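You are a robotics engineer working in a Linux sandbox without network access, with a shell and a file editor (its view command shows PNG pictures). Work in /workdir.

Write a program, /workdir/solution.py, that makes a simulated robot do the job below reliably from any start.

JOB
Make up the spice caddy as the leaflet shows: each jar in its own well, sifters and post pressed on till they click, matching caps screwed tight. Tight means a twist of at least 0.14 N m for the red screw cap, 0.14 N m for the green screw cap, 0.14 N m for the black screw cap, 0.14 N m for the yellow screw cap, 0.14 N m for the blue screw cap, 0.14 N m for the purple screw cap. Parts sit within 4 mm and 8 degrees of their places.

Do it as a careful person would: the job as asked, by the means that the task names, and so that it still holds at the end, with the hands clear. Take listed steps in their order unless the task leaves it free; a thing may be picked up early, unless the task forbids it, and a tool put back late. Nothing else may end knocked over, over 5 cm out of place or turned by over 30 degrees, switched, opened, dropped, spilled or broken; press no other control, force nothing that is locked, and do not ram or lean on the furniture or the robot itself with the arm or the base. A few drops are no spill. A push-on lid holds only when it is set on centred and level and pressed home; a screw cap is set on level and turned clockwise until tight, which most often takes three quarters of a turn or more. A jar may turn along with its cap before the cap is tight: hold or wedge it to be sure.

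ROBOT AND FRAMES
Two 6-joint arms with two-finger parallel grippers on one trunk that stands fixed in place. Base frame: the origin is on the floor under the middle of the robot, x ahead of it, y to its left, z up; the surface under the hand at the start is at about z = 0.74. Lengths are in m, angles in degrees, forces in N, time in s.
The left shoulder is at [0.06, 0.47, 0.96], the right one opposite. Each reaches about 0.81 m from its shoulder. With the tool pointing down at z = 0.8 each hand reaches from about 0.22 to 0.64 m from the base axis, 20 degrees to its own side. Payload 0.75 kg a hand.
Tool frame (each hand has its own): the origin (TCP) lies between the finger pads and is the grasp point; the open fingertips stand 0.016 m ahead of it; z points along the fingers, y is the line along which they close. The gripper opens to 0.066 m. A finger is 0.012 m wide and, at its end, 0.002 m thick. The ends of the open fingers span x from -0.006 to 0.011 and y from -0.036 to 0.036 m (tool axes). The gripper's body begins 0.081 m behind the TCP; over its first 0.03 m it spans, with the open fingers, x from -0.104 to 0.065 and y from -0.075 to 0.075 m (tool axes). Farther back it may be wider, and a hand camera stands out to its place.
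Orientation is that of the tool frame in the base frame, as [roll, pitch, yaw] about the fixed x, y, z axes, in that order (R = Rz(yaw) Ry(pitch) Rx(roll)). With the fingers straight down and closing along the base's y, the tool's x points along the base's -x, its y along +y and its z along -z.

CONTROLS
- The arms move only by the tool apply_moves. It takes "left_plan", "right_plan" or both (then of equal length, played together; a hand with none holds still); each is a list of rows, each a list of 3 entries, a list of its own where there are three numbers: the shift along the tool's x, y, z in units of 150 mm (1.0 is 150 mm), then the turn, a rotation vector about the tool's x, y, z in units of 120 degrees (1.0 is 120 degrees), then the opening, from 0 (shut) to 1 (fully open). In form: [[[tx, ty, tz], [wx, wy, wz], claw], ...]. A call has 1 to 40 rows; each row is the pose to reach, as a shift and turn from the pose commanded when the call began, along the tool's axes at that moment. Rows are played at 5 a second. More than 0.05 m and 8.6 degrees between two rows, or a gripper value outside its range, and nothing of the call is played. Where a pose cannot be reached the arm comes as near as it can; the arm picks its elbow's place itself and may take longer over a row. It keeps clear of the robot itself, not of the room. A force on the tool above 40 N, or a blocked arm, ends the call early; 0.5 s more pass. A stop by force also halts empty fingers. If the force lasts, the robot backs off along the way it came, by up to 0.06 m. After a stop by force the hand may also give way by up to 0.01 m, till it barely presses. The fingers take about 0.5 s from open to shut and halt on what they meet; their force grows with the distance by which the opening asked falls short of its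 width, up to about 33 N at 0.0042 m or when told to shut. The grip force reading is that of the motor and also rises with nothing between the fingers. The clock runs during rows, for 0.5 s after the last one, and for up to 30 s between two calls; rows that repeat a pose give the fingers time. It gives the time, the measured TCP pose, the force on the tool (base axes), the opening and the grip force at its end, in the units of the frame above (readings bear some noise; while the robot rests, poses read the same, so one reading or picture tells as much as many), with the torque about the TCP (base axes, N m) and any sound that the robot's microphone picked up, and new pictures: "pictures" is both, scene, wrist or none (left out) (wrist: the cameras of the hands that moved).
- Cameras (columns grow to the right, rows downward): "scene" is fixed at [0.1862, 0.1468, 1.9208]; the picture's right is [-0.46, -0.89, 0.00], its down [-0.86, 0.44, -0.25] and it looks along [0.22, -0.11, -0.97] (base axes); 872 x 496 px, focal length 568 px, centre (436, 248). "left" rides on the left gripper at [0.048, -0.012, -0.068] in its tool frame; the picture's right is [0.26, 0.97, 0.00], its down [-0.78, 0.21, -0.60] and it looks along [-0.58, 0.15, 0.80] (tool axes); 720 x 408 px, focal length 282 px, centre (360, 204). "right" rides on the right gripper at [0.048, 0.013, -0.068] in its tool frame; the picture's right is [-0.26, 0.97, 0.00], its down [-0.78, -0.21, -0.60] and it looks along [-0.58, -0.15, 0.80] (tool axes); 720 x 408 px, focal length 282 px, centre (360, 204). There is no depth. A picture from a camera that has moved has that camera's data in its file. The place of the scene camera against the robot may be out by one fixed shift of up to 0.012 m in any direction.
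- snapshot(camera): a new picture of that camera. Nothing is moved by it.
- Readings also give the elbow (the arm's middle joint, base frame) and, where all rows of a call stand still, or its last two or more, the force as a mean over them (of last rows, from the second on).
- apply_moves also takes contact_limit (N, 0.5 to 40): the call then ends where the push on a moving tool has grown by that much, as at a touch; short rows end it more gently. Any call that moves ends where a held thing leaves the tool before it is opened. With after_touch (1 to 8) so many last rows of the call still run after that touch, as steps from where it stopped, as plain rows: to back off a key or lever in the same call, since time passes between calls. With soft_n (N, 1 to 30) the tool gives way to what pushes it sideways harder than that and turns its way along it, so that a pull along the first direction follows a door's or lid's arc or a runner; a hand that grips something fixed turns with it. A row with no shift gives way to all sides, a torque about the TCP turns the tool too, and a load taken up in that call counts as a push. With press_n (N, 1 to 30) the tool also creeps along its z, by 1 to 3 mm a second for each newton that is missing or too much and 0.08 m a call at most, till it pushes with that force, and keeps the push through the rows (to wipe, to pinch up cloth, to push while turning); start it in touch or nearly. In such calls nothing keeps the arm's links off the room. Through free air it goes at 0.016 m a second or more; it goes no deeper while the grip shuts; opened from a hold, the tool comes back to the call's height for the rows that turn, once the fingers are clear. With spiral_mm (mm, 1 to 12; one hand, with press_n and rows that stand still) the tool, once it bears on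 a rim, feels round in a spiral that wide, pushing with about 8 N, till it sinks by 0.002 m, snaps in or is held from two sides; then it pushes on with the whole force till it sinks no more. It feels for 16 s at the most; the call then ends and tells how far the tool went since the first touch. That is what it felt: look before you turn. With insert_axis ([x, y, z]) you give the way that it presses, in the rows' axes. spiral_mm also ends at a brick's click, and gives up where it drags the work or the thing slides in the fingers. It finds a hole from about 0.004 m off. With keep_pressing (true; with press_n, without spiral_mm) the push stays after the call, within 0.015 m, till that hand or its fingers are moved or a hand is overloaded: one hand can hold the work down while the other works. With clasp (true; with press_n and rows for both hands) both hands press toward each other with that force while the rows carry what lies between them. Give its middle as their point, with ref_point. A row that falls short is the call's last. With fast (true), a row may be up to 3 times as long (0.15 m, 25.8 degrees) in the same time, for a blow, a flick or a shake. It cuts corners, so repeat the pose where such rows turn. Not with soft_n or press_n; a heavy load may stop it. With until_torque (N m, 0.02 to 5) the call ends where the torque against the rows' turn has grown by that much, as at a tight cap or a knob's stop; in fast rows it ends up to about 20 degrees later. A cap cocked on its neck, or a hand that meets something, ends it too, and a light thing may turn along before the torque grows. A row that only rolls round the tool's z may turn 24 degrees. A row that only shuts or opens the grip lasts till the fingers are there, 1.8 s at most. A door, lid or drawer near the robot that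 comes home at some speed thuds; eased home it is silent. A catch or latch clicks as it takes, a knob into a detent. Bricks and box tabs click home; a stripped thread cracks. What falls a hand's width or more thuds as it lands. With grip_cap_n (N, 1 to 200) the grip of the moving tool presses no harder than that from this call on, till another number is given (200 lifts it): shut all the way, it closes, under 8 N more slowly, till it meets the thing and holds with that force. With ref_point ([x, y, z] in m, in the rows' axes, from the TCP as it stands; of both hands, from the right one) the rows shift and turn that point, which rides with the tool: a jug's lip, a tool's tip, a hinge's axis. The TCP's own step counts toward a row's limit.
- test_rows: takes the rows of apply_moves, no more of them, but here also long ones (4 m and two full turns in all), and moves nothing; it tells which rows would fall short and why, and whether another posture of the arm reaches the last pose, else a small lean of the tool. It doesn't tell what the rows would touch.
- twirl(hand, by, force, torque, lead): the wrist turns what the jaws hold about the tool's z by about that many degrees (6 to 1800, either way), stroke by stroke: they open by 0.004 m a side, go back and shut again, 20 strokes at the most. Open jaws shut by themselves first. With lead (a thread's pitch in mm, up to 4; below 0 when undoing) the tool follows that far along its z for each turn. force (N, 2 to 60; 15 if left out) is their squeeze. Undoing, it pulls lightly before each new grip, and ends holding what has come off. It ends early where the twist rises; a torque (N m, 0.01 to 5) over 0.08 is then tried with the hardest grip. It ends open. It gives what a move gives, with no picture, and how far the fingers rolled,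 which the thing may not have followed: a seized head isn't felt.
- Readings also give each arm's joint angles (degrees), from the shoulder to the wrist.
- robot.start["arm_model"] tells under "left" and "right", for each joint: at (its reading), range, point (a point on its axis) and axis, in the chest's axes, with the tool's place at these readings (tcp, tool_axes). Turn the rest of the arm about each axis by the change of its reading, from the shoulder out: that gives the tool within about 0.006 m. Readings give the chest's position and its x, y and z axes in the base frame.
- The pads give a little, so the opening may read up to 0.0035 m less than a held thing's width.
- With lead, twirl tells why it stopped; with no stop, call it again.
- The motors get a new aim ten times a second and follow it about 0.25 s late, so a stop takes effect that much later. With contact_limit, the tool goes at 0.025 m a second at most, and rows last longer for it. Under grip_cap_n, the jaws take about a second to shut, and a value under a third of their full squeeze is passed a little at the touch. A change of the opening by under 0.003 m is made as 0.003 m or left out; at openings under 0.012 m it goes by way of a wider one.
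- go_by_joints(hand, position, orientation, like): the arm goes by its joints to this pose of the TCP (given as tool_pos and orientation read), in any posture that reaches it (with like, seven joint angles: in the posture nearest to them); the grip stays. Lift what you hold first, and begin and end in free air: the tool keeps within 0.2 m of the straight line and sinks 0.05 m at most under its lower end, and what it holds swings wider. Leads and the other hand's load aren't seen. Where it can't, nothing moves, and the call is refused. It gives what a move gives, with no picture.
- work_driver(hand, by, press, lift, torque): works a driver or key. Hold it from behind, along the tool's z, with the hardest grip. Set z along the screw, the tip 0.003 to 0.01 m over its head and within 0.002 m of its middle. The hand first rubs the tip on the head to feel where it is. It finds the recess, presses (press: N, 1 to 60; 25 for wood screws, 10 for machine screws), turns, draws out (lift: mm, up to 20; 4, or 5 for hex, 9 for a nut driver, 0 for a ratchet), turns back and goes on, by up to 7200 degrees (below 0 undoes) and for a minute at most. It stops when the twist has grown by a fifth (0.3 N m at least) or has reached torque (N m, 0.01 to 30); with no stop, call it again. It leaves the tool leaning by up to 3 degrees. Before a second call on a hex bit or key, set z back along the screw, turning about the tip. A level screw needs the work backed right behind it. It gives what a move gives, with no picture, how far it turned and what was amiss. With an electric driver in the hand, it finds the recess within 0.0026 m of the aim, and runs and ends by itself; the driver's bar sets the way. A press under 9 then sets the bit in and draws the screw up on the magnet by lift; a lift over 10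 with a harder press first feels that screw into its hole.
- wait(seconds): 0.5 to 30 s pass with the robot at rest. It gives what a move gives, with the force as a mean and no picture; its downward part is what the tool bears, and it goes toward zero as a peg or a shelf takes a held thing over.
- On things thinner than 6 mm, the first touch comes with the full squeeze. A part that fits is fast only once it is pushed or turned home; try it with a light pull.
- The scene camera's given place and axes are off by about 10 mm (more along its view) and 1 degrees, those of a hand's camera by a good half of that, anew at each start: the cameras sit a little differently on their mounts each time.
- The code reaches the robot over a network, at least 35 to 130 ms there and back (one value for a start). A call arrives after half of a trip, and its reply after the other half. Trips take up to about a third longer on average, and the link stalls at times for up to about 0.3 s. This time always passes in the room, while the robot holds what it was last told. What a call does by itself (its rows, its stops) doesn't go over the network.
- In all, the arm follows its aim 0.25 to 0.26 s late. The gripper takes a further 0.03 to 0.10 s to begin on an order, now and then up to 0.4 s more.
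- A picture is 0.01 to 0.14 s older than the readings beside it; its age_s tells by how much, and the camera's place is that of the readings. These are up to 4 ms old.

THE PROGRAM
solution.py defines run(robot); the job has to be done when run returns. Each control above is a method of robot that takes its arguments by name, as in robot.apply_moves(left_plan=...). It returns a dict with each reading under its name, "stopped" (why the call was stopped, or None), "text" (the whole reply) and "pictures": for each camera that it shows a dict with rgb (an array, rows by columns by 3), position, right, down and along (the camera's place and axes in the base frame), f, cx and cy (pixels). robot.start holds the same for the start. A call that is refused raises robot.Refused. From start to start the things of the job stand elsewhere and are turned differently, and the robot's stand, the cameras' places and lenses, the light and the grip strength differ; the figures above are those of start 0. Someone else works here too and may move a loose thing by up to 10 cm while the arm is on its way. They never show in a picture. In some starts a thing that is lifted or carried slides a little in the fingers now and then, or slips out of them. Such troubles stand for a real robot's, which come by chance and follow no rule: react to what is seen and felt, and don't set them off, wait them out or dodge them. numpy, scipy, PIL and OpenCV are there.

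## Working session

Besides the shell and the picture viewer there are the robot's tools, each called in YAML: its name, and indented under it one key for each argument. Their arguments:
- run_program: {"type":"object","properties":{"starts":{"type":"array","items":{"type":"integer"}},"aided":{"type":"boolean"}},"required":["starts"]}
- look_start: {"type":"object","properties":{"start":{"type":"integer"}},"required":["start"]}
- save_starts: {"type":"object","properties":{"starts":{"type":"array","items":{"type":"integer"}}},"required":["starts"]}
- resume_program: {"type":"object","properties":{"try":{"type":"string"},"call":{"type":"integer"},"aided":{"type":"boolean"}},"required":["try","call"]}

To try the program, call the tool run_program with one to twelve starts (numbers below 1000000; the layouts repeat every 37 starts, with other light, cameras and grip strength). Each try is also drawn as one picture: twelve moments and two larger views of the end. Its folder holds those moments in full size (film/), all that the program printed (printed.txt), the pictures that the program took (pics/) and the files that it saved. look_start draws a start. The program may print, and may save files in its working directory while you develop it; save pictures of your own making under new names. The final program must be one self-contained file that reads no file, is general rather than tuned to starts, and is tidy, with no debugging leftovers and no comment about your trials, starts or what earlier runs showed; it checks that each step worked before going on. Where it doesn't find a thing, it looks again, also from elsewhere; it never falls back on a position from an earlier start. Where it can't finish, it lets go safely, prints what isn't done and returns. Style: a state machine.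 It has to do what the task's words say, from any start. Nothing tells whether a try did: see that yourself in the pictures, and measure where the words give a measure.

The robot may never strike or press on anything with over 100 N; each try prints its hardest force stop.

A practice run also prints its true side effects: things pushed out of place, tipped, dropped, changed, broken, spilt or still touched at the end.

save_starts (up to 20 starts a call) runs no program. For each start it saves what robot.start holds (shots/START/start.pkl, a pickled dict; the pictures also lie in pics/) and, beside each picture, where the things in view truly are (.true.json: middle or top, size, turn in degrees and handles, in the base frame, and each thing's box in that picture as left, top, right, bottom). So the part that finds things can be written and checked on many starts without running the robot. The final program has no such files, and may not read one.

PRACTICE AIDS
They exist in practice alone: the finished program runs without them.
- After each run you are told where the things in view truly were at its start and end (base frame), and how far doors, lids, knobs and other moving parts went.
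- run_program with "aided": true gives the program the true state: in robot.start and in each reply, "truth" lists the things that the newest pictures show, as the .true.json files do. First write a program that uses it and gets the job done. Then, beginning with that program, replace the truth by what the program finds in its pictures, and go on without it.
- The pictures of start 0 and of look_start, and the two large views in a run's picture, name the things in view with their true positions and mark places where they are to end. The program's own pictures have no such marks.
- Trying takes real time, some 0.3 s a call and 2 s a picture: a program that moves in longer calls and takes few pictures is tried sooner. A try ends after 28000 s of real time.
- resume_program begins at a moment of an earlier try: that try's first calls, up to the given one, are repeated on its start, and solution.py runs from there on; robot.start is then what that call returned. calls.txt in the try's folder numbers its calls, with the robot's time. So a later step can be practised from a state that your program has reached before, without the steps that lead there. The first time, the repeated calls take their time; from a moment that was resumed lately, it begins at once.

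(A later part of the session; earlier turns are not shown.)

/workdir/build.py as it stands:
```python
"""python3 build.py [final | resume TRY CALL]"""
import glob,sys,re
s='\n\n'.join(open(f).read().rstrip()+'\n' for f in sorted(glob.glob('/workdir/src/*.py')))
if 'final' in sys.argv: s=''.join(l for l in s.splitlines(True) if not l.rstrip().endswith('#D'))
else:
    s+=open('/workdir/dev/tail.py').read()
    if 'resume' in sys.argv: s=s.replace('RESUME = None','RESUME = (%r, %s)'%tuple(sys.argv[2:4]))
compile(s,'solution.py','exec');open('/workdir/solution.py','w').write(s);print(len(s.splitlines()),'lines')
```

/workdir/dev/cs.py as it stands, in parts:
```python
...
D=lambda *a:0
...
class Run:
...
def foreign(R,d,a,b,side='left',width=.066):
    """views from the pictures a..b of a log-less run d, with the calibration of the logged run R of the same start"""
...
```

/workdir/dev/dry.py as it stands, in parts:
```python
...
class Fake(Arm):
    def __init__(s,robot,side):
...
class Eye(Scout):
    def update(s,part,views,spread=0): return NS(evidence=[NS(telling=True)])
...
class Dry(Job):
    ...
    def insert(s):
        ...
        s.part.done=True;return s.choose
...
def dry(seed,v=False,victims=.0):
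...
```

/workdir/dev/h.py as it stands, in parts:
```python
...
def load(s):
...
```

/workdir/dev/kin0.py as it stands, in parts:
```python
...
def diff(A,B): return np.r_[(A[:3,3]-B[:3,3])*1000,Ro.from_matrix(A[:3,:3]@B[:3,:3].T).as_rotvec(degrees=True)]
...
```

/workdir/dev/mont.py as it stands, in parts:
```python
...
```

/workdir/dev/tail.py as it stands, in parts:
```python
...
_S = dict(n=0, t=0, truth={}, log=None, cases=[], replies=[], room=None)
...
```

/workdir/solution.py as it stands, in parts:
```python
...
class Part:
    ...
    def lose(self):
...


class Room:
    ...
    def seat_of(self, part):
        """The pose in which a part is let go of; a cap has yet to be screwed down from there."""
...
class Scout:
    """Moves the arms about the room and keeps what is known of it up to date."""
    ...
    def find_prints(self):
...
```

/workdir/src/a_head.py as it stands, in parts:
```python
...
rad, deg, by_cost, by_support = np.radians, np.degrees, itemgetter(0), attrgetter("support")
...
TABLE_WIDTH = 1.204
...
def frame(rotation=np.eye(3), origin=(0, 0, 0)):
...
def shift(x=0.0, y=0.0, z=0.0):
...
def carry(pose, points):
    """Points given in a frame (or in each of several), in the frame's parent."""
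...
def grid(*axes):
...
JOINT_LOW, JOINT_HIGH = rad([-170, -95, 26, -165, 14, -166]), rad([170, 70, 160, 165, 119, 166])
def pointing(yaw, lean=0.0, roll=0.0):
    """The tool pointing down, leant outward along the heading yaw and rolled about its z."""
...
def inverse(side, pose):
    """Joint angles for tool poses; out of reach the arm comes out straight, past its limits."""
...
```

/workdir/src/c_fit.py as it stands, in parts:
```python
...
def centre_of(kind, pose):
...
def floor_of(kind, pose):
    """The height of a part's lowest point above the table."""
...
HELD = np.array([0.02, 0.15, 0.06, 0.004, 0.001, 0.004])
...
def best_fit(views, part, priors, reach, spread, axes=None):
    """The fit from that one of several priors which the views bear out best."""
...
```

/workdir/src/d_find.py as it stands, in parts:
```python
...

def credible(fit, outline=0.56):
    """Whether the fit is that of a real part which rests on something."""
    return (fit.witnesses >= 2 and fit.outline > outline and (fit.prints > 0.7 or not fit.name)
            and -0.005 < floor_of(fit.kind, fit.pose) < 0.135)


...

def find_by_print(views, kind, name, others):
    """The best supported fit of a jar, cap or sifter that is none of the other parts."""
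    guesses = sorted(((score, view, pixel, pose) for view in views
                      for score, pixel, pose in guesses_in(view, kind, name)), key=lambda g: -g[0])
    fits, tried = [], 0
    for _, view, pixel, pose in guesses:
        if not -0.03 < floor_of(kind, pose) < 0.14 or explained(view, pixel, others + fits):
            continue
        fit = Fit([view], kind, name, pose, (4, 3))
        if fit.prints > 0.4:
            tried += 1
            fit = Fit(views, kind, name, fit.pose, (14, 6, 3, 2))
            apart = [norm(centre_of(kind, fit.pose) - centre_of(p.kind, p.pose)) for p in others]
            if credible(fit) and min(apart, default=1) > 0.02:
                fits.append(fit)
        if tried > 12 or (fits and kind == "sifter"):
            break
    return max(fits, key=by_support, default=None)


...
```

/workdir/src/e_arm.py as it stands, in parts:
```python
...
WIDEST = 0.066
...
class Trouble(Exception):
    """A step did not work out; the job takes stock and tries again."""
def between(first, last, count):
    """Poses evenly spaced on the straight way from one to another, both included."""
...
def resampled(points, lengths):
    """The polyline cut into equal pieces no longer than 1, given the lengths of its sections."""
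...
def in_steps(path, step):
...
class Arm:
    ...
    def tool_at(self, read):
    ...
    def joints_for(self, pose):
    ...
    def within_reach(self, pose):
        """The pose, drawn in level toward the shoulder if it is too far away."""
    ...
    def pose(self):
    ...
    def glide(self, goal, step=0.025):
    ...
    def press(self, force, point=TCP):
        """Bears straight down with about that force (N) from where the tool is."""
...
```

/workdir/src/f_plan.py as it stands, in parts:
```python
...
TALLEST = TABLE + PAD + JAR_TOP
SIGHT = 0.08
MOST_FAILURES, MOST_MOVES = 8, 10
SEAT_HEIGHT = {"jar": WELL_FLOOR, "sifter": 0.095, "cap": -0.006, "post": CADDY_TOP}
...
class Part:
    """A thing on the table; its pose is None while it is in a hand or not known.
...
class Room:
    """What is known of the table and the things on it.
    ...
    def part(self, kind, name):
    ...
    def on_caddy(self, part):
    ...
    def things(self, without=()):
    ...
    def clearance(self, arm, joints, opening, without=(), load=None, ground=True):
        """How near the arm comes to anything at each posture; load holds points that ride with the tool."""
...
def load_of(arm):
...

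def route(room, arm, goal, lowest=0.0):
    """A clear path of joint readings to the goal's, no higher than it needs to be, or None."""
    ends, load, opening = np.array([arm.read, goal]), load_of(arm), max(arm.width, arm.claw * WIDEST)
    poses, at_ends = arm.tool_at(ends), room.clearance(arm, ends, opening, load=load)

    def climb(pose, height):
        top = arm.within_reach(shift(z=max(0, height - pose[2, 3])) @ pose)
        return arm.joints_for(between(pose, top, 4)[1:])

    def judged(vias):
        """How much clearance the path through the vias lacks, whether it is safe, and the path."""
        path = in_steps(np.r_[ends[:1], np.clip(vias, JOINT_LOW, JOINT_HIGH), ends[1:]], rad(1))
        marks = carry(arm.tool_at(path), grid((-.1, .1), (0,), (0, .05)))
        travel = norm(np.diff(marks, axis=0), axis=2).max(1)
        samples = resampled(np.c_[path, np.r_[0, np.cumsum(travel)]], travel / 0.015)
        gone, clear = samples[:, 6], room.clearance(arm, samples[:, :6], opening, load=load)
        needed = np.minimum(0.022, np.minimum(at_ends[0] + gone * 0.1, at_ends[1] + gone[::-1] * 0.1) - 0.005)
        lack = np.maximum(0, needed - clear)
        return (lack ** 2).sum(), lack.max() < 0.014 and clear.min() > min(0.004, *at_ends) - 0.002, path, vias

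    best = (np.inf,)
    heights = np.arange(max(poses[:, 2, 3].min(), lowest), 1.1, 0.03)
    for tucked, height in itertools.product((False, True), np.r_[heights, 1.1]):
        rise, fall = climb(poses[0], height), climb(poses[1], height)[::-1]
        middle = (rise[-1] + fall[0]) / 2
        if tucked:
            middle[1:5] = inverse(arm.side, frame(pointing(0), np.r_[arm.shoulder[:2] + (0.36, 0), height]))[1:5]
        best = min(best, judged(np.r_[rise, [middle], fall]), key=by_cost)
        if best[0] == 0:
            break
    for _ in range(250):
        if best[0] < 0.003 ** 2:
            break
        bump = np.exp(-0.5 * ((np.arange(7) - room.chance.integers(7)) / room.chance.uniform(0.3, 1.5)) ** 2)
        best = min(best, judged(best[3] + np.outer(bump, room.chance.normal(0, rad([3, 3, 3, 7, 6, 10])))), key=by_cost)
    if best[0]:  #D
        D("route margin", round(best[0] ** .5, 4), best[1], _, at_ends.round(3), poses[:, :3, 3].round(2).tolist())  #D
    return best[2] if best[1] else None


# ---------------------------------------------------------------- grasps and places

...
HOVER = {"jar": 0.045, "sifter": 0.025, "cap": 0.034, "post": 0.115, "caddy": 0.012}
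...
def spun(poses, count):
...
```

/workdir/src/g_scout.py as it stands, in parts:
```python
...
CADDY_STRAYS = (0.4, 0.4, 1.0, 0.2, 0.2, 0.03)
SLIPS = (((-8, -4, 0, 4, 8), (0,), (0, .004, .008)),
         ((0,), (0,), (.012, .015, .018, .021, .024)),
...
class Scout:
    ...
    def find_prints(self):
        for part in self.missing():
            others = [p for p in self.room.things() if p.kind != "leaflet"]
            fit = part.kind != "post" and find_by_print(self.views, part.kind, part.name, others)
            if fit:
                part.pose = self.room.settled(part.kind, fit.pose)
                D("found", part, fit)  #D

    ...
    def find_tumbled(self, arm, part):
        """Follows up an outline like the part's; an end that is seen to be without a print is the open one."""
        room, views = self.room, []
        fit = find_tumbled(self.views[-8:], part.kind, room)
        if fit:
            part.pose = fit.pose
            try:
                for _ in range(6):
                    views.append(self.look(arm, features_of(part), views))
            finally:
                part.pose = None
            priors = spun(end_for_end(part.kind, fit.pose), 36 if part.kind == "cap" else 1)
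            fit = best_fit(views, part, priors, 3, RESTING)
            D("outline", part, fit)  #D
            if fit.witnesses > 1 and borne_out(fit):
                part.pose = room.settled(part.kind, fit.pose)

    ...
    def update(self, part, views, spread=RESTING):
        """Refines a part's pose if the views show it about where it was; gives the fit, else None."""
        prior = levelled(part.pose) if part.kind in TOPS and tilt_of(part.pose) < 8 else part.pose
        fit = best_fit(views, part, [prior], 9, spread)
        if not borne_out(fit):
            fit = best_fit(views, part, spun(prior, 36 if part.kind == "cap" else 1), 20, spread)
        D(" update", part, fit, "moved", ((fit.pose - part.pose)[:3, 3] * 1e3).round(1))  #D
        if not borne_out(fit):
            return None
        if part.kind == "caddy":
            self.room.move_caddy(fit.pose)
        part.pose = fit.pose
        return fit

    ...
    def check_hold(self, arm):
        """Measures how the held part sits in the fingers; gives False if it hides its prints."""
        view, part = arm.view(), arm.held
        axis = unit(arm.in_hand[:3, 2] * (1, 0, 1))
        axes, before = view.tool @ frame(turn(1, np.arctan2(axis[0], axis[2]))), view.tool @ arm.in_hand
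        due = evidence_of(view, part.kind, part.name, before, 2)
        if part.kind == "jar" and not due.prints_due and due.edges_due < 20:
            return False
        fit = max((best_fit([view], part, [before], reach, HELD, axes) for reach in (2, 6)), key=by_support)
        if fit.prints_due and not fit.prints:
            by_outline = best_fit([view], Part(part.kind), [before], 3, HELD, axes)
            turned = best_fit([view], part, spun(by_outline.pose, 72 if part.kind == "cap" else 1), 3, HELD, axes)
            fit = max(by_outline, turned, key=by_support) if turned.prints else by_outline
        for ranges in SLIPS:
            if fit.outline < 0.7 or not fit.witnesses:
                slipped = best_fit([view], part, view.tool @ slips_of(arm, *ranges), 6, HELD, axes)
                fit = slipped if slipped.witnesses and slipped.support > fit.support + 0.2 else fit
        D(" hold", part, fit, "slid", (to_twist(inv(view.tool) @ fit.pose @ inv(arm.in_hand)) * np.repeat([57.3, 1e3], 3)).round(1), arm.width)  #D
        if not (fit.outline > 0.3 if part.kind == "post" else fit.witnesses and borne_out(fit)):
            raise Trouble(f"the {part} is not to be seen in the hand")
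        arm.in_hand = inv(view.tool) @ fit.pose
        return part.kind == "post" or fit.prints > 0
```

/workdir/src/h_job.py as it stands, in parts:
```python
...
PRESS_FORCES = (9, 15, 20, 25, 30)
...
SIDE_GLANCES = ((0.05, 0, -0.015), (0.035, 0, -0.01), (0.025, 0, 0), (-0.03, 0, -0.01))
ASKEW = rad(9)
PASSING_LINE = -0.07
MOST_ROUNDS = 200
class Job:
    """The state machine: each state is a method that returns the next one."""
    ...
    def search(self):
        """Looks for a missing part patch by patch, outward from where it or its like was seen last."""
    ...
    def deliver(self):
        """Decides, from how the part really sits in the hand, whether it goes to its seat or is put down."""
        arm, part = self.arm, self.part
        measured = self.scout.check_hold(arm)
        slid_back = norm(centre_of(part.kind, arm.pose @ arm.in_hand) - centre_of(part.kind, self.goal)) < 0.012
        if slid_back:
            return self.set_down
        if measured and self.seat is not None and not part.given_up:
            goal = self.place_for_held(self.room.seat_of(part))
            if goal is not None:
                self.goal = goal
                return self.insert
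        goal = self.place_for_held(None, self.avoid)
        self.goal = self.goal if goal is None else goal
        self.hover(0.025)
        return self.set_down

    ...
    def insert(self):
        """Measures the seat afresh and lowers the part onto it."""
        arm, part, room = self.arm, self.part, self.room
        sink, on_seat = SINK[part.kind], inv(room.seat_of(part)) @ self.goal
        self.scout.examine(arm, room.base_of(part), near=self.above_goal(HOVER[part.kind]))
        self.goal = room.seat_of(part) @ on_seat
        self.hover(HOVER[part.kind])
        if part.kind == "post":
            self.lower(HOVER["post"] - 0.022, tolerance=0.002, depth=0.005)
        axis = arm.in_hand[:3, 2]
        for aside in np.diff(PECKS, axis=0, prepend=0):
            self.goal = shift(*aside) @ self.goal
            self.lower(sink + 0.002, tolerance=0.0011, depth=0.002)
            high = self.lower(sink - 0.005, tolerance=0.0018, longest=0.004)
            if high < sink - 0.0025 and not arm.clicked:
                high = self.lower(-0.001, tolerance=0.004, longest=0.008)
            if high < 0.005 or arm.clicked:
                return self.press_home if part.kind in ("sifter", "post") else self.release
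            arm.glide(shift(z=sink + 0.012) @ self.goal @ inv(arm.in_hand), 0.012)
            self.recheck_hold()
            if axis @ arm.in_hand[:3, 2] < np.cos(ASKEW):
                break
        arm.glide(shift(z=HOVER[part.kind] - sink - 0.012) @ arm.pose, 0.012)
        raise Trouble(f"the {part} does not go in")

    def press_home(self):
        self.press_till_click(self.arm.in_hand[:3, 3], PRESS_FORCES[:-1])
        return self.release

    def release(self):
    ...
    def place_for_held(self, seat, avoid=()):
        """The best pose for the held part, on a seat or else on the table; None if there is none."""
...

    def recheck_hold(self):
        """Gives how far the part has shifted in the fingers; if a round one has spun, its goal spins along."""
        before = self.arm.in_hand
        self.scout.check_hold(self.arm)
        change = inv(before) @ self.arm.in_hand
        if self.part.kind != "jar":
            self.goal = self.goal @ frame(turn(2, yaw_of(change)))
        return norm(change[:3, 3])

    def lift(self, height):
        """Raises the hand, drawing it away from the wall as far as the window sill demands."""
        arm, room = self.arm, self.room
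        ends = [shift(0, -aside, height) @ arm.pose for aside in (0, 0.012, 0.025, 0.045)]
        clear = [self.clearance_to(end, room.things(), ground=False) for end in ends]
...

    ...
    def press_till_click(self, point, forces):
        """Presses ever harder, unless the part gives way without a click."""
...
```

```bash
cd /workdir && cat > dev/v1.py <<'E'
import glob,re,pickle,numpy as np
for d in sorted(glob.glob('runs/0[23]*_start*')+glob.glob('runs/040*')):
    try: L=[l.rstrip() for l in open(d+'/log.txt')]
    except: continue
    ks=[i for i,l in enumerate(L) if 'TROUBLE' in l and 'left the tool' in l]
    if not ks: continue
    try: x=pickle.load(open(d+'/dump.pkl','rb'))
    except Exception as e: continue
    for k in ks:
        n=int(L[k].split()[0]);part=re.search(r'TROUBLE (.*?) stopped',L[k])[1];side='left' if 'left hand' in L[k] else 'right'
        if n>len(x['replies']): continue
        p=np.array(x['replies'][n-1][side+'_tool_pos']);front=x['rooms'][-1]['edges'][0]
        st=[l for l in L[:k] if 'STATE' in l][-1].split()[3]
        f=next((l for l in L[k:] if ('found '+part in l) or ('outline '+part in l)),None)
        q=f and np.array([float(v) for v in re.search(r'\[(.*?)\]',f)[1].split()])
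        print(d[5:],part,st,'tcp',p.round(3),'edge %.3f'%(p[0]-front),'->',None if f is None else (q.round(3),'moved %.3f'%np.linalg.norm((q-p)[:2])))
E
python3 dev/v1.py
```

```text
020_start121 post take tcp [0.448 0.438 0.909] edge 0.201 -> (array([0.34 , 0.394, 0.761]), 'moved 0.116')
021_start123 mustard jar insert tcp [0.525 0.413 0.962] edge 0.279 -> (array([0.53 , 0.436, 0.802]), 'moved 0.024')
023_start203 pepper jar deliver tcp [0.312 0.632 0.84 ] edge 0.067 -> (array([0.277, 0.648, 0.763]), 'moved 0.039')
024_start212 post deliver tcp [0.682 0.547 0.858] edge 0.437 -> (array([0.805, 0.648, 0.755]), 'moved 0.159')
024_start214 thyme jar insert tcp [0.478 0.392 0.992] edge 0.227 -> (array([0.469, 0.33 , 0.789]), 'moved 0.062')
025_start216 post deliver tcp [0.386 0.285 0.941] edge 0.188 -> (array([0.384, 0.314, 0.761]), 'moved 0.028')
025_start216 paprika jar insert tcp [0.451 0.345 0.963] edge 0.253 -> (array([0.448, 0.444, 0.771]), 'moved 0.099')
025_start216 post take tcp [0.359 0.336 0.91 ] edge 0.161 -> (array([0.358, 0.339, 0.822]), 'moved 0.003')
025_start223 paprika jar deliver tcp [0.69  0.456 0.829] edge 0.439 -> (array([0.709, 0.453, 0.763]), 'moved 0.020')
029_start303 onion jar insert tcp [0.571 0.464 0.9  ] edge 0.278 -> (array([0.568, 0.552, 0.762]), 'moved 0.088')
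029_start311 thyme jar insert tcp [0.568 0.326 0.962] edge 0.281 -> (array([0.568, 0.338, 0.802]), 'moved 0.012')
030_start317 post deliver tcp [0.409 0.518 0.909] edge 0.167 -> (array([0.4  , 0.522, 0.822]), 'moved 0.010')
032_start403 pepper jar insert tcp [0.388 0.6   0.921] edge 0.142 -> (array([0.412, 0.649, 0.763]), 'moved 0.055')
032_start403 mustard sifter insert tcp [0.456 0.268 0.933] edge 0.210 -> None
032_start405 post deliver tcp [0.446 0.473 0.876] edge 0.206 -> (array([0.424, 0.479, 0.767]), 'moved 0.024')
032_start406 salt jar insert tcp [0.433 0.261 0.88 ] edge 0.188 -> (array([0.505, 0.331, 0.771]), 'moved 0.100')
039_start430 paprika jar deliver tcp [0.342 0.106 0.952] edge 0.099 -> (array([0.391, 0.125, 0.778]), 'moved 0.052')
039_start430 salt jar insert tcp [0.401 0.286 0.904] edge 0.158 -> (array([0.408, 0.363, 0.802]), 'moved 0.077')
```

```bash
cd /workdir && nproc && cat > dev/v2.py <<'E'
"""exposure of carried parts to the table's front edge, in dry runs"""
import sys;sys.path.insert(0,'/workdir/dev')
from dry import *
import dry as dr, collections, multiprocessing as mp
def one(seed):
    acc=collections.Counter();J=[];rows=[]
    ji=Dry.__init__
    def follow(s,path,step=0):
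        if s.held:
            room=J[0].room;P=s.tool_at(in_steps(np.r_[[s.read],path],rad(1)))@s.in_hand
            c=centre_of(s.held.kind,P);h=floor_of(s.held.kind,P);ds=norm(np.diff(c,axis=0),axis=1)+.002
            d=np.minimum(c[:,0]-room.front,c[:,1]-room.wall+TABLE_WIDTH)
            p=.4*np.exp(-(np.maximum(d,0)/(.03+.45*np.maximum(h,0)))**2)
            k=s.held.kind;acc['len '+k]+=ds.sum();acc['risk '+k]+=ds@p[1:];acc['high']+=ds@h[1:]
            rows.append((round(ds@p[1:],4),str(s.held),s.side,sys._getframe(3).f_code.co_name,d[[0,-1]].round(2).tolist(),round(d.min(),2),h[[0,-1]].round(2).tolist(),round(h.max(),2),round(ds.sum(),2)))
        s.read=s.aim=np.array(path[-1])
    Fake.follow=follow
    def init(s,r): Job.__init__(s,r);J.append(s)
    Dry.__init__=init
    j=dr.dry(seed)
    return acc,rows
if __name__=='__main__':
    with mp.Pool(4) as p: out=p.map(one,range(int(sys.argv[1]),int(sys.argv[2])),1)
    acc=sum((o[0] for o in out),collections.Counter());print({k:round(float(v),3) for k,v in sorted(acc.items())})
    L=sum(v for k,v in acc.items() if 'len' in k);print('risk per drop',sum(v for k,v in acc.items() if 'risk' in k)/L,'total',sum(v for k,v in acc.items() if 'risk' in k),'mean height',acc['high']/L)
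    for r in sorted((r for o in out for r in o[1]),reverse=True)[:25]: print(*r)
E
time OMP_NUM_THREADS=1 OPENBLAS_NUM_THREADS=1 python3 dev/v2.py 400 416
```

```text
2
401 OK  33 86s (0.24, 0.69)  
402 OK  34 91s (0.24, 0.69)  
403 OK  34 98s (0.24, 0.69)  
400 OK  33 105s (0.2, 0.64)  
404 OK  32 82s (0.24, 0.64)  
406 OK  34 101s (0.24, 0.69)  
405 OK  36 113s (0.24, 0.69)  
407 OK  35 99s (0.24, 0.69)  
408 OK  33 103s (0.24, 0.69)  
Still running in the background as job /tmp/bash_jobs.1000/eca854a7a5fe (pid 8770).
```

```bash
J=/tmp/bash_jobs.1000/eca854a7a5fe; cat $J/rc $J/stdout $J/stderr; ps aux | grep v2.py | head; cd /workdir; diff -r src src_bak_038 && echo same
```

```text
0
2
401 OK  33 86s (0.24, 0.69)  
402 OK  34 91s (0.24, 0.69)  
403 OK  34 98s (0.24, 0.69)  
400 OK  33 105s (0.2, 0.64)  
404 OK  32 82s (0.24, 0.64)  
406 OK  34 101s (0.24, 0.69)  
405 OK  36 113s (0.24, 0.69)  
407 OK  35 99s (0.24, 0.69)  
408 OK  33 103s (0.24, 0.69)  
409 OK  34 90s (0.24, 0.69)  
411 OK  33 89s (0.24, 0.64)  
410 OK  33 94s (0.24, 0.69)  
412 OK  31 82s (0.2, 0.69)  
413 OK  30 77s (0.2, 0.64)  
414 OK  31 74s (0.24, 0.69)  
415 OK  35 112s (0.24, 0.69)  
{'high': 31.924, 'len cap': 104.496, 'len jar': 93.377, 'len post': 20.337, 'len sifter': 97.134, 'risk cap': 6.892, 'risk jar': 2.397, 'risk post': 0.315, 'risk sifter': 7.197}
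risk per drop 0.053276645409269914 total 16.8004851337894 mean height 0.1012353752602209
0.2388 onion jar left hover [0.16, 0.25] -0.03 [0.03, 0.06] 0.21 1.57
0.1754 onion jar left hover [0.23, 0.2] 0.04 [0.03, 0.05] 0.27 1.94
0.1312 post left hover [0.19, 0.04] 0.04 [0.02, 0.03] 0.2 1.0
0.1252 onion jar left hover [0.04, 0.25] 0.04 [0.02, 0.05] 0.2 0.96
0.1236 onion sifter right hover [0.21, 0.04] 0.04 [0.03, 0.03] 0.14 1.17
0.1181 thyme jar left hover [0.07, 0.1] 0.07 [0.04, 0.05] 0.2 0.78
0.1175 mustard cap left hover [0.04, 0.24] -0.02 [0.03, 0.13] 0.15 0.75
0.1142 paprika sifter left hover [0.04, 0.1] 0.04 [0.03, 0.13] 0.16 0.61
0.114 paprika cap left hover [0.04, 0.1] 0.04 [0.03, 0.13] 0.16 0.61
0.1051 thyme sifter left hover [0.04, 0.1] 0.04 [0.02, 0.13] 0.15 0.5
0.105 thyme cap left hover [0.04, 0.15] 0.04 [0.03, 0.13] 0.18 0.72
0.104 paprika cap left hover [0.04, 0.11] 0.04 [0.02, 0.13] 0.15 0.58
0.1039 paprika sifter left hover [0.04, 0.11] 0.04 [0.03, 0.13] 0.15 0.58
0.1024 thyme cap right hover [0.04, 0.15] 0.04 [0.03, 0.13] 0.15 0.67
0.0986 pepper sifter right hover [0.04, 0.1] 0.04 [0.03, 0.13] 0.15 0.42
0.0953 thyme cap left hover [0.04, 0.11] 0.04 [0.02, 0.13] 0.15 0.47
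0.0953 paprika sifter left hover [0.04, 0.15] 0.04 [0.03, 0.13] 0.15 0.62
0.0952 thyme sifter left hover [0.04, 0.11] 0.04 [0.03, 0.13] 0.15 0.47
0.0938 onion jar left hover [0.45, 0.04] 0.04 [0.02, 0.03] 0.17 1.09
0.0936 paprika cap left hover [0.04, 0.14] 0.04 [0.03, 0.13] 0.15 0.59
0.0927 paprika jar left hover [0.04, 0.14] 0.04 [0.02, 0.05] 0.15 0.68
0.0916 paprika sifter left hover [0.04, 0.14] 0.04 [0.02, 0.13] 0.15 0.59
0.0915 paprika cap left hover [0.04, 0.14] 0.04 [0.02, 0.13] 0.15 0.59
0.0904 paprika cap left hover [0.04, 0.14] 0.04 [0.02, 0.13] 0.15 0.55
0.0903 thyme cap left hover [0.04, 0.13] 0.04 [0.02, 0.13] 0.15 0.48

real	13m32.319s
user	24m51.527s
sys	0m3.097s
agent     8911  0.0  0.0   4320  2656 ?        S    02:20   0:00 grep v2.py
same
```

```bash
cd /workdir && cat > dev/v3.py <<'E'
"""record the routes with a load, in dry runs"""
import sys;sys.path.insert(0,'/workdir/dev')
from dry import *
import dry as dr, cs, copy, multiprocessing as mp
def one(seed):
    out=[];r0=cs.route
    def rec(room,arm,goal,lowest=0.):
        if arm.held: out.append(pickle.dumps(dict(parts=[dict(vars(p)) for p in (room.caddy,room.leaflet,*room.loose)],edges=(room.front,room.wall),pads=[p.pose for p in room.pads],
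            arm={k:v for k,v in vars(arm).items() if k not in('robot','held')},held=(arm.held.kind,arm.held.name),goal=goal,lowest=lowest)))
        return r0(room,arm,goal,lowest)
    cs.route=rec;dr.dry(seed);cs.route=r0
    return out
if __name__=='__main__':
    with mp.Pool(2) as p: out=p.map(one,range(400,406),1)
    pickle.dump(sum(out,[]),open('/workdir/dev/routes.pkl','wb'));print(sum(map(len,out)))
E
time OMP_NUM_THREADS=1 OPENBLAS_NUM_THREADS=1 timeout 500 python3 dev/v3.py
```

```text
401 OK  33 80s (0.24, 0.69)  
400 OK  33 98s (0.2, 0.64)  
402 OK  34 84s (0.24, 0.69)  
403 OK  34 91s (0.24, 0.69)  
404 OK  32 77s (0.24, 0.64)  
405 OK  36 106s (0.24, 0.69)  
190
real	5m8.016s
user	8m56.281s
sys	0m1.171s
```

```bash
cd /workdir && python3 - <<'E'
from dev.ed import *
# A: finer spins for a cap's word
sub('g','''SLIPS = (((-8''','''CAP_SPINS = 72
SLIPS = (((-8''')
sub('g','36 if part.kind == "cap" else 1)\n            fit = best_fit(views, part, priors','CAP_SPINS if part.kind == "cap" else 1)\n            fit = best_fit(views, part, priors')
sub('g','spun(prior, 36 if part.kind == "cap" else 1)','spun(prior, CAP_SPINS if part.kind == "cap" else 1)')
sub('g','''            turned = best_fit([view], part, spun(by_outline.pose, 72 if part.kind == "cap" else 1), 3, HELD, axes)
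''','''            turned = best_fit([view], part, spun(by_outline.pose, CAP_SPINS if part.kind == "cap" else 1), 3, HELD, axes)
''')
# B: a cap may sit on a sifter
sub('g','''            others = [p for p in self.room.things() if p.kind != "leaflet"]
            fit = part.kind != "post" and find_by_print(self.views, part.kind, part.name, others)
''','''            others = [p for p in self.room.things() if p.kind != "leaflet" and (part.kind, p.kind) != ("cap", "sifter")]
            outline = OUTLINE_SEEN if part.last_seen is None else OUTLINE_SEEN_AGAIN
            fit = part.kind != "post" and find_by_print(self.views, part.kind, part.name, others, outline)
''')
sub('d','''def credible(fit, outline=0.56):''','''# The share of a part's outline that has to show when it is first found, and when it is found again.
OUTLINE_SEEN, OUTLINE_SEEN_AGAIN = 0.56, 0.5


def credible(fit, outline=OUTLINE_SEEN):''')
sub('d','def find_by_print(views, kind, name, others):','def find_by_print(views, kind, name, others, outline):')
sub('d','if credible(fit) and min(apart','if credible(fit, outline) and min(apart')
# route
cut('f','def route(','    for _ in range(250):','''def route(room, arm, goal, lowest=0.0):
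    """A clear path of joint readings to the goal's, no higher than it needs to be, or None.

    Where it can, a held part is taken in from the table's front edge as it rises.
    """
    ends, load, opening = np.array([arm.read, goal]), load_of(arm), max(arm.width, arm.claw * WIDEST)
    poses, at_ends = arm.tool_at(ends), room.clearance(arm, ends, opening, load=load)

    def climb(pose, height, margin):
        rise = max(0, height - pose[2, 3])
        inward = np.clip(room.front + margin - pose[0, 3], 0, 1.5 * rise) if margin else 0
        return arm.joints_for(between(pose, arm.within_reach(shift(inward, 0, rise) @ pose), 4)[1:])

    def judged(vias):
        """How much clearance the path through the vias lacks, whether it is safe, and the path."""
        path = in_steps(np.r_[ends[:1], np.clip(vias, JOINT_LOW, JOINT_HIGH), ends[1:]], rad(1))
        marks = carry(arm.tool_at(path), grid((-.1, .1), (0,), (0, .05)))
        travel = norm(np.diff(marks, axis=0), axis=2).max(1)
        samples = resampled(np.c_[path, np.r_[0, np.cumsum(travel)]], travel / 0.015)
        gone, clear = samples[:, 6], room.clearance(arm, samples[:, :6], opening, load=load)
        needed = np.minimum(0.022, np.minimum(at_ends[0] + gone * 0.1, at_ends[1] + gone[::-1] * 0.1) - 0.005)
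        lack = np.maximum(0, needed - clear)
        return (lack ** 2).sum(), lack.max() < 0.014 and clear.min() > min(0.004, *at_ends) - 0.002, path, vias

    best, margins = (np.inf,), (EDGE_MARGIN, 0) if arm.held else (0,)
    heights = np.r_[np.arange(max(poses[:, 2, 3].min(), lowest), 1.1, 0.03), 1.1]
    for tucked, height, margin in itertools.product((False, True), heights, margins):
        rise, fall = climb(poses[0], height, margin), climb(poses[1], height, margin)[::-1]
        middle = (rise[-1] + fall[0]) / 2
        if tucked:
            middle[1:5] = inverse(arm.side, frame(pointing(0), np.r_[arm.shoulder[:2] + (0.36, 0), height]))[1:5]
        best = min(best, judged(np.r_[rise, [middle], fall]), key=by_cost)
        if best[0] == 0:
            break
''')
sub('f','SIGHT = 0.08\n','SIGHT, EDGE_MARGIN = 0.08, 0.16\n')
E
cat > dev/v4.py <<'E'
import sys;sys.path.insert(0,'/workdir/dev')
from dry import *
import cs
RT=[pickle.loads(b) for b in pickle.load(open('/workdir/dev/routes.pkl','rb'))]
def setup(d):
    a=Fake.__new__(Fake);vars(a).update(d['arm']);r=Room(a)
    for p,v in zip((r.caddy,r.leaflet,*r.loose),d['parts']): vars(p).update(v)
    (r.front,r.wall),r.pads=d['edges'],[Part('pad',pose=p) for p in d['pads']];a.held=r.part(*d['held']);return r,a
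def risk(room,s,path):
    P=s.tool_at(in_steps(np.r_[[s.read],path],rad(1)))@s.in_hand
    c=centre_of(s.held.kind,P);h=floor_of(s.held.kind,P);ds=norm(np.diff(c,axis=0),axis=1)+.002
    d=c[:,0]-room.front;p=.4*np.exp(-(np.maximum(d,0)/(.03+.45*np.maximum(h,0)))**2)
    return ds@p[1:],ds.sum(),ds@h[1:],d.min()
def ev(fn,name):
    t=time.process_time();out=[]
    for d in RT:
        r,a=setup(d);p=fn(r,a,d['goal'],d['lowest']);out.append((np.nan,)*4 if p is None else risk(r,a,p))
    o=np.array(out);k=np.array([d['held'][0] for d in RT])
    print(name,'none',np.isnan(o[:,0]).sum(),'risk %.2f len %.1f h %.3f'%(np.nansum(o[:,0]),np.nansum(o[:,1]),np.nansum(o[:,2])/np.nansum(o[:,1])),{x:round(float(np.nansum(o[k==x,0])),2) for x in set(k)},'dmin<.02',(o[:,3]<.02).sum(),'%.0fs'%(time.process_time()-t),flush=True);return o
def variant(*subs,f='/workdir/src/f_plan.py'):
    s=open(f).read();s=s[s.index('def route('):s.index('# ---------------------------------------------------------------- grasps')]
    for a,b in subs: assert a in s,a;s=s.replace(a,b)
    g=dict(vars(cs));exec(s,g);return g['route']
if __name__=='__main__':
    ev(variant(f='/workdir/src_bak_038/f_plan.py'),'old')
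    ev(variant(),'new')
    ev(variant(('tucked, height, margin in itertools.product((False, True), heights, margins)','tucked, margin, height in itertools.product((False, True), margins, heights)')),'margin first')
    ev(variant(('1.5 * rise','9')),'no slope limit')
    ev(variant(('EDGE_MARGIN','.22')),'.22')
E
time OMP_NUM_THREADS=1 OPENBLAS_NUM_THREADS=1 timeout 400 python3 dev/v4.py
```

```text
old none 0 risk 5.60 len 112.3 h 0.104 {np.str_('sifter'): 2.44, np.str_('post'): 0.06, np.str_('cap'): 2.32, np.str_('jar'): 0.77} dmin<.02 0 15s
new none 0 risk 2.17 len 114.8 h 0.102 {np.str_('sifter'): 0.89, np.str_('post'): 0.06, np.str_('cap'): 0.7, np.str_('jar'): 0.53} dmin<.02 0 25s
margin first none 0 risk 2.13 len 118.2 h 0.109 {np.str_('sifter'): 0.92, np.str_('post'): 0.12, np.str_('cap'): 0.67, np.str_('jar'): 0.43} dmin<.02 0 18s
no slope limit none 0 risk 2.21 len 116.6 h 0.101 {np.str_('sifter'): 0.92, np.str_('post'): 0.06, np.str_('cap'): 0.7, np.str_('jar'): 0.52} dmin<.02 0 26s
.22 none 0 risk 3.13 len 114.7 h 0.102 {np.str_('sifter'): 1.15, np.str_('post'): 0.05, np.str_('cap'): 1.22, np.str_('jar'): 0.71} dmin<.02 0 25s
real	1m55.599s
user	1m49.534s
sys	0m0.867s
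```

```bash
cd /workdir && python3 - <<'E'
from dev.ed import *
sub('h','''        arm, part = self.arm, self.part
        measured = self.scout.check_hold(arm)
''','''        arm, part = self.arm, self.part
        measured = self.measure_hold()
''')
sub('h','''            arm.glide(shift(z=sink + 0.012) @ self.goal @ inv(arm.in_hand), 0.012)
            self.recheck_hold()
''','''            arm.glide(shift(z=sink + 0.012) @ self.goal @ inv(arm.in_hand), 0.012)
            if part.kind != "post":
                self.recheck_hold()
''')
sub('h','''        arm.glide(shift(z=HOVER[part.kind] - sink - 0.012) @ arm.pose, 0.012)
        raise Trouble(f"the {part} does not go in")

    def press_home(self):
        self.press_till_click(self.arm.in_hand[:3, 3], PRESS_FORCES[:-1])
        return self.release
''','''        self.withdraw()
        raise Trouble(f"the {part} does not go in")

    def press_home(self):
        """A post that does not click may stand beside its pin, and would fall between the jars if let go of."""
        arm, part = self.arm, self.part
        self.press_till_click(arm.in_hand[:3, 3], PRESS_FORCES[:-1])
        if part.kind == "post" and not arm.clicked and part.failures < 3:
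            arm.press(0)
            self.withdraw()
            raise Trouble(f"the {part} did not click")
        return self.release
''')
sub('h','''        before = self.arm.in_hand
        self.scout.check_hold(self.arm)
''','''        before = self.arm.in_hand
        self.measure_hold()
''')
sub('h','''    def recheck_hold(self):''','''    def measure_hold(self):
        """The post hardly shows against the caddy's wood, so a slip seen there is measured over the bare table."""
        arm, room, before, here = self.arm, self.room, self.arm.in_hand, self.arm.read
        measured = self.scout.check_hold(arm)
        if (self.part.kind == "post" and norm((arm.in_hand - before)[:3, 3]) > POST_SHIFT
                and room.on_caddy(Part("post", pose=arm.pose @ before))):
            arm.in_hand = before
            bare = self.place_for_held(None, [room.caddy.pose])
            if bare is None:
                raise Trouble("there is no bare place to see the post over")
            self.scout.travel(arm, arm.joints_for(arm.within_reach(shift(z=0.04) @ bare @ inv(before))))
            self.scout.check_hold(arm)
            self.scout.travel(arm, here)
        return measured

    def recheck_hold(self):''')
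sub('h','''    def lift(self, height):''','''    def withdraw(self):
        """Raises the held part straight up from its seat."""
        arm = self.arm
        height = (arm.pose @ arm.in_hand - self.goal)[2, 3]
        arm.glide(shift(z=HOVER[self.part.kind] - height) @ arm.pose, 0.012)

    def lift(self, height):''')
sub('h','ASKEW = rad(9)\n','ASKEW, POST_SHIFT = rad(9), 0.002\n')
E
sed -n 1,161p src/a_head.py | grep -n "CADDY\|WELL\|PIN\|POST" ; cat dev/tail.py | sed -n 80,140p
```

```text
25:WELLS = {spice: np.array([0.08 - 0.08 * (i % 3), 0.046 if i < 3 else -0.046, 0.0])
27:CADDY_HALF = np.array([0.125, 0.095])
28:CADDY_TOP, WELL_FLOOR, PIN_TOP = 0.0368, 0.010, 0.058
32:POST_PROFILE = ((0, .0162), (.023, .0162), (.034, .0092), (.11, .0081), (.115, .011), (.12, .0145),
34:POST_TOP = POST_PROFILE[-1][0]
    for a, v in zip(s.arms, d['arms']): vars(a).update(v)
    (r.front, r.wall), r.pads, s.mapped = d['edges'], [Part('pad', pose=p) for p in d['pads']], d['mapped']
    s.scout.at_work = {a for a in s.arms if a.side in d['at_work']}; _S['n'] = RESUME[1]


def run(robot):
    _S['log'] = open('log.txt', 'w'); t0 = _tm.time(); rb = _Rb(robot)
    if RESUME:
        rb.start = dict(rb.start, pictures=_pk.load(open('/workdir/shots/0/start.pkl', 'rb'))['pictures'])
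        def _jr(s, robot): _ji(s, robot); _restore(s)
        Job.__init__ = _jr
    try: _run(rb)
    except Exception:
        D(_tb.format_exc()); print(_tb.format_exc()[-100:])
    finally:
        D('END real %.0f cpu %.0f rss %.0f' % (_tm.time() - t0, _tm.process_time(), _rs.getrusage(0).ru_maxrss / 1e3)); _dump()
```

```bash
cd /workdir && python3 - <<'E'
from dev.ed import *
cut('h','    def measure_hold(self):','    def recheck_hold(self):','''    def measure_hold(self):
        """The post hardly shows against the caddy's wood, so a slip seen there is measured over the bare table."""
        arm, room, before, here = self.arm, self.room, self.arm.in_hand, self.arm.read
        measured = self.scout.check_hold(arm)
        doubtful = (self.part.kind == "post" and norm((arm.in_hand - before)[:3, 3]) > POST_SHIFT
                    and room.on_caddy(Part("post", pose=arm.pose @ before)))
        bare = self.place_for_held(None, [room.caddy.pose]) if doubtful else None
        if bare is not None:
            above = arm.within_reach(shift(z=0.04) @ bare @ inv(arm.in_hand))
            arm.in_hand = before
            self.scout.travel(arm, arm.joints_for(above))
            self.scout.check_hold(arm)
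            self.scout.travel(arm, here)
        return measured

''')
E
python3 build.py && cat >> solution.py <<'E'


# one-off exercise of the post's detour and of a miss beside the pin
_hover = Job.hover
def _hv(s, height):
    global POST_SHIFT
    first = s.part.kind == 'post' and height == HOVER['post'] and not _S.get('hack')
    if first: POST_SHIFT = 0.0
    _hover(s, height)
    POST_SHIFT = 0.002
    if first:
        _S['hack'] = 1; D('HACK miss'); s.goal = shift(*s.room.caddy.pose[:3, 0] * 0.026) @ s.goal
Job.hover = _hv
E
python3 -c "import ast;ast.parse(open('/workdir/solution.py').read())"; cat > /tmp/t.py <<'E'
exec(open('/workdir/dev/cs.py').read())
R=Run('039_start428');room,arms=R.room(1005)
V=foreign(R,'038_start428',1178,1215);sc=Scout(room,arms);sc.views=V
cap=room.part('cap','MUSTARD');cap.pose=room.seat_of(cap);cap.lose();sc.find_prints();print(cap.pose is not None and cap.centre)
E
timeout 200 python3 /tmp/t.py; timeout 200 python3 dev/dry.py 406 407
```

```text
2659 lines
[0.48917451 0.24903867 0.84962167]
406 OK  34 101s (0.24, 0.69)  
```

run_program:
  starts: [428,430,424,403]
  aided: true

```text
start 428: the program ran to its end; ended at 2197 s after 1595 calls; force stops 0; side effects: none; picture: runs/041_start428/film.png
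truly, at the start (base frame, m): spice caddy middle [0.505, 0.092, 0.769], turned -90.0 degrees; square paprika jar middle [0.313, 0.185, 0.792], turned 91.0 degrees; square thyme jar middle [0.524, 0.302, 0.792], turned -141.0 degrees; square pepper jar middle [0.701, 0.463, 0.762], turned -75.0 degrees; square mustard jar middle [0.504, 0.502, 0.802], turned -90.0 degrees; square salt jar middle [0.519, 0.375, 0.802], turned -117.0 degrees; square onion jar middle [0.38, 0.264, 0.792], turned 43.0 degrees; sifter middle [0.601, -0.247, 0.756], turned 165.0 degrees; red screw cap middle [0.678, -0.281, 0.753], turned 13.0 degrees; sifter middle [0.328, -0.434, 0.746], turned -137.0 degrees; green screw cap middle [0.339, -0.019, 0.753], turned 119.0 degrees; sifter middle [0.521, -0.085, 0.746], turned 123.0 degrees; black screw cap middle [0.621, -0.408, 0.753], turned -32.0 degrees; sifter middle [0.468, -0.427, 0.746], turned -151.0 degrees; yellow screw cap middle [0.496, -0.319, 0.763], turned -90.0 degrees; sifter middle [0.298, -0.092, 0.746], turned 15.0 degrees
truly, at the end (base frame, m): spice caddy middle [0.446, 0.165, 0.769], turned -91.0 degrees; square paprika jar middle [0.402, 0.246, 0.802], turned -4.0 degrees; square thyme jar middle [0.4, 0.166, 0.802], turned 86.0 degrees; square pepper jar middle [0.398, 0.086, 0.802], turned -94.0 degrees; square mustard jar middle [0.494, 0.244, 0.802], turned 176.0 degrees; square salt jar middle [0.492, 0.164, 0.802], turned -4.0 degrees; square onion jar middle [0.49, 0.084, 0.802], turned 86.0 degrees; red screw cap middle [0.402, 0.246, 0.847], turned -78.0 degrees; green screw cap middle [0.4, 0.166, 0.847], turned -48.0 degrees; black screw cap middle [0.398, 0.086, 0.847], turned -170.0 degrees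; yellow screw cap middle [0.494, 0.244, 0.847], turned 131.0 degrees; blue screw cap middle [0.492, 0.164, 0.847], turned 161.0 degrees; purple screw cap middle [0.49, 0.084, 0.847], turned 65.0 degrees; carrying post middle [0.446, 0.165, 0.847], turned -171.0 degrees; slate board middle [0.444, 0.461, 0.745], turned -97.0 degrees; tea light middle [0.4, -0.567, 0.748], turned -90.0 degrees
Setback with the pepper jar: the pepper jar is not where it was
Setback with the post: the post did not click
The spice caddy is made up.

start 430: the program ran to its end; ended at 2278 s after 1552 calls; force stops 0; side effects: none; picture: runs/041_start430/film.png
truly, at the start (base frame, m): spice caddy middle [0.528, 0.04, 0.769], turned -91.0 degrees; square paprika jar middle [0.334, 0.088, 0.792], turned -167.0 degrees; square thyme jar middle [0.339, 0.219, 0.762], turned 20.0 degrees; square pepper jar middle [0.478, 0.542, 0.792], turned -79.0 degrees; square mustard jar middle [0.528, 0.443, 0.802], turned -89.0 degrees; square salt jar middle [0.397, 0.226, 0.792], turned 60.0 degrees; square onion jar middle [0.596, 0.315, 0.802], turned -58.0 degrees; sifter middle [0.338, -0.247, 0.756], turned -102.0 degrees; red screw cap middle [0.369, -0.059, 0.753], turned 13.0 degrees; sifter middle [0.504, -0.492, 0.746], turned 150.0 degrees; green screw cap middle [0.421, -0.206, 0.763], turned 123.0 degrees; sifter middle [0.489, -0.135, 0.746], turned 69.0 degrees; black screw cap middle [0.402, -0.426, 0.759], turned 43.0 degrees; sifter middle [0.376, 0.014, 0.746], turned 76.0 degrees; yellow screw cap middle [0.496, -0.369, 0.763], turned -90.0 degrees; sifter middle [0.295, -0.128, 0.746], turned 83.0 degrees
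truly, at the end (base frame, m): spice caddy middle [0.418, 0.138, 0.769], turned -91.0 degrees; square paprika jar middle [0.374, 0.219, 0.802], turned 176.0 degrees; square thyme jar middle [0.372, 0.139, 0.802], turned 86.0 degrees; square mustard jar middle [0.466, 0.217, 0.802], turned 176.0 degrees; square salt jar middle [0.464, 0.137, 0.802], turned 176.0 degrees; square onion jar middle [0.462, 0.057, 0.802], turned -94.0 degrees; red screw cap middle [0.374, 0.219, 0.847], turned -110.0 degrees; green screw cap middle [0.372, 0.139, 0.847], turned -45.0 degrees; yellow screw cap middle [0.466, 0.217, 0.847], turned 131.0 degrees; blue screw cap middle [0.464, 0.137, 0.847], turned 100.0 degrees; purple screw cap middle [0.462, 0.057, 0.847], turned -143.0 degrees; carrying post middle [0.418, 0.138, 0.847], turned 164.0 degrees; slate board middle [0.468, 0.4, 0.745], turned -96.0 degrees; tea light middle [0.4, -0.617, 0.748], turned -90.0 degrees; bamboo board middle [0.455, -0.292, 0.745], turned -90.0 degrees; gravy crock middle [0.335, -0.712, 0.768], turned -90.0 degrees
Setback with the paprika cap: the paprika cap is not where it was
Setback with the post: the post did not click
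The spice caddy is made up.

start 424: the program ran to its end; ended at 2112 s after 1527 calls; force stops 0; side effects: none; picture: runs/041_start424/film.png
truly, at the start (base frame, m): spice caddy middle [0.58, 0.037, 0.769], turned -78.0 degrees; square paprika jar middle [0.641, 0.294, 0.802], turned -169.0 degrees; square thyme jar middle [0.57, 0.23, 0.792], turned -8.0 degrees; square pepper jar middle [0.359, 0.166, 0.792], turned -36.0 degrees; square mustard jar middle [0.54, 0.437, 0.802], turned -81.0 degrees; square salt jar middle [0.623, 0.479, 0.802], turned 13.0 degrees; square onion jar middle [0.393, 0.492, 0.802], turned -88.0 degrees; sifter middle [0.356, -0.193, 0.756], turned 76.0 degrees; red screw cap middle [0.701, -0.301, 0.753], turned 63.0 degrees; sifter middle [0.367, -0.06, 0.746], turned -86.0 degrees; green screw cap middle [0.688, -0.43, 0.753], turned 156.0 degrees; sifter middle [0.606, -0.482, 0.746], turned -170.0 degrees; black screw cap middle [0.466, -0.359, 0.763], turned 102.0 degrees; sifter middle [0.537, -0.235, 0.756], turned 12.0 degrees; yellow screw cap middle [0.546, -0.369, 0.763], turned -90.0 degrees; sifter middle [0.362, -0.31, 0.756], turned -5.0 degrees
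truly, at the end (base frame, m): spice caddy middle [0.405, 0.134, 0.769], turned -89.0 degrees; square paprika jar middle [0.357, 0.213, 0.802], turned 88.0 degrees; square thyme jar middle [0.359, 0.133, 0.802], turned -92.0 degrees; square pepper jar middle [0.36, 0.053, 0.802], turned -92.0 degrees; square mustard jar middle [0.449, 0.214, 0.802], turned 178.0 degrees; square salt jar middle [0.451, 0.134, 0.802], turned -92.0 degrees; square onion jar middle [0.452, 0.054, 0.802], turned 178.0 degrees; red screw cap middle [0.357, 0.213, 0.847], turned -105.0 degrees; green screw cap middle [0.359, 0.133, 0.847], turned 28.0 degrees; black screw cap middle [0.36, 0.053, 0.847], turned -35.0 degrees; yellow screw cap middle [0.449, 0.214, 0.847], turned 178.0 degrees; blue screw cap middle [0.451, 0.134, 0.847], turned -166.0 degrees; purple screw cap middle [0.452, 0.054, 0.847], turned 73.0 degrees; carrying post middle [0.405, 0.134, 0.847], turned 62.0 degrees; slate board middle [0.487, 0.387, 0.745], turned -88.0 degrees; tea light middle [0.45, -0.617, 0.748], turned -90.0 degrees
Setback with the paprika sifter: the fingers did not close on the paprika sifter
Setback with the paprika sifter: the paprika sifter is not where it was
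Setback with the post: the post did not click
The spice caddy is made up.

start 403: the program ran to its end; ended at 2142 s after 1584 calls; force stops 0; side effects: none; picture: runs/041_start403/film.png
truly, at the start (base frame, m): spice caddy middle [0.529, 0.056, 0.769], turned -80.0 degrees; square paprika jar middle [0.358, 0.365, 0.802], turned 9.0 degrees; square thyme jar middle [0.47, 0.641, 0.762], turned -98.0 degrees; square pepper jar middle [0.361, 0.613, 0.792], turned 154.0 degrees; square mustard jar middle [0.532, 0.476, 0.802], turned -96.0 degrees; square salt jar middle [0.467, 0.235, 0.762], turned 10.0 degrees; square onion jar middle [0.31, 0.226, 0.792], turned -171.0 degrees; sifter middle [0.327, 0.147, 0.746], turned -49.0 degrees; red screw cap middle [0.599, -0.383, 0.753], turned 38.0 degrees; sifter middle [0.303, -0.24, 0.756], turned -120.0 degrees; green screw cap middle [0.342, -0.131, 0.763], turned 121.0 degrees; sifter middle [0.436, -0.319, 0.756], turned 58.0 degrees; black screw cap middle [0.679, -0.323, 0.753], turned -179.0 degrees; sifter middle [0.524, -0.409, 0.746], turned 151.0 degrees; yellow screw cap middle [0.498, -0.315, 0.763], turned -89.0 degrees; sifter middle [0.293, 0.022, 0.746], turned 80.0 degrees
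truly, at the end (base frame, m): spice caddy middle [0.419, 0.154, 0.769], turned -82.0 degrees; square paprika jar middle [0.362, 0.226, 0.802], turned -85.0 degrees; square thyme jar middle [0.374, 0.147, 0.802], turned 5.0 degrees; square pepper jar middle [0.385, 0.068, 0.802], turned 95.0 degrees; square mustard jar middle [0.453, 0.239, 0.802], turned -175.0 degrees; square salt jar middle [0.465, 0.16, 0.802], turned 96.0 degrees; square onion jar middle [0.476, 0.081, 0.802], turned -174.0 degrees; red screw cap middle [0.362, 0.226, 0.847], turned -114.0 degrees; green screw cap middle [0.374, 0.147, 0.847], turned -25.0 degrees; black screw cap middle [0.385, 0.068, 0.847], turned 51.0 degrees; yellow screw cap middle [0.453, 0.239, 0.847], turned 170.0 degrees; blue screw cap middle [0.465, 0.16, 0.847], turned -25.0 degrees; purple screw cap middle [0.476, 0.081, 0.847], turned 60.0 degrees; carrying post middle [0.419, 0.154, 0.847], turned -87.0 degrees; tea light middle [0.4, -0.567, 0.748], turned -90.0 degrees; slate board middle [0.467, 0.443, 0.745], turned -103.0 degrees
Setback with the post: the post did not click
The spice caddy is made up.
```

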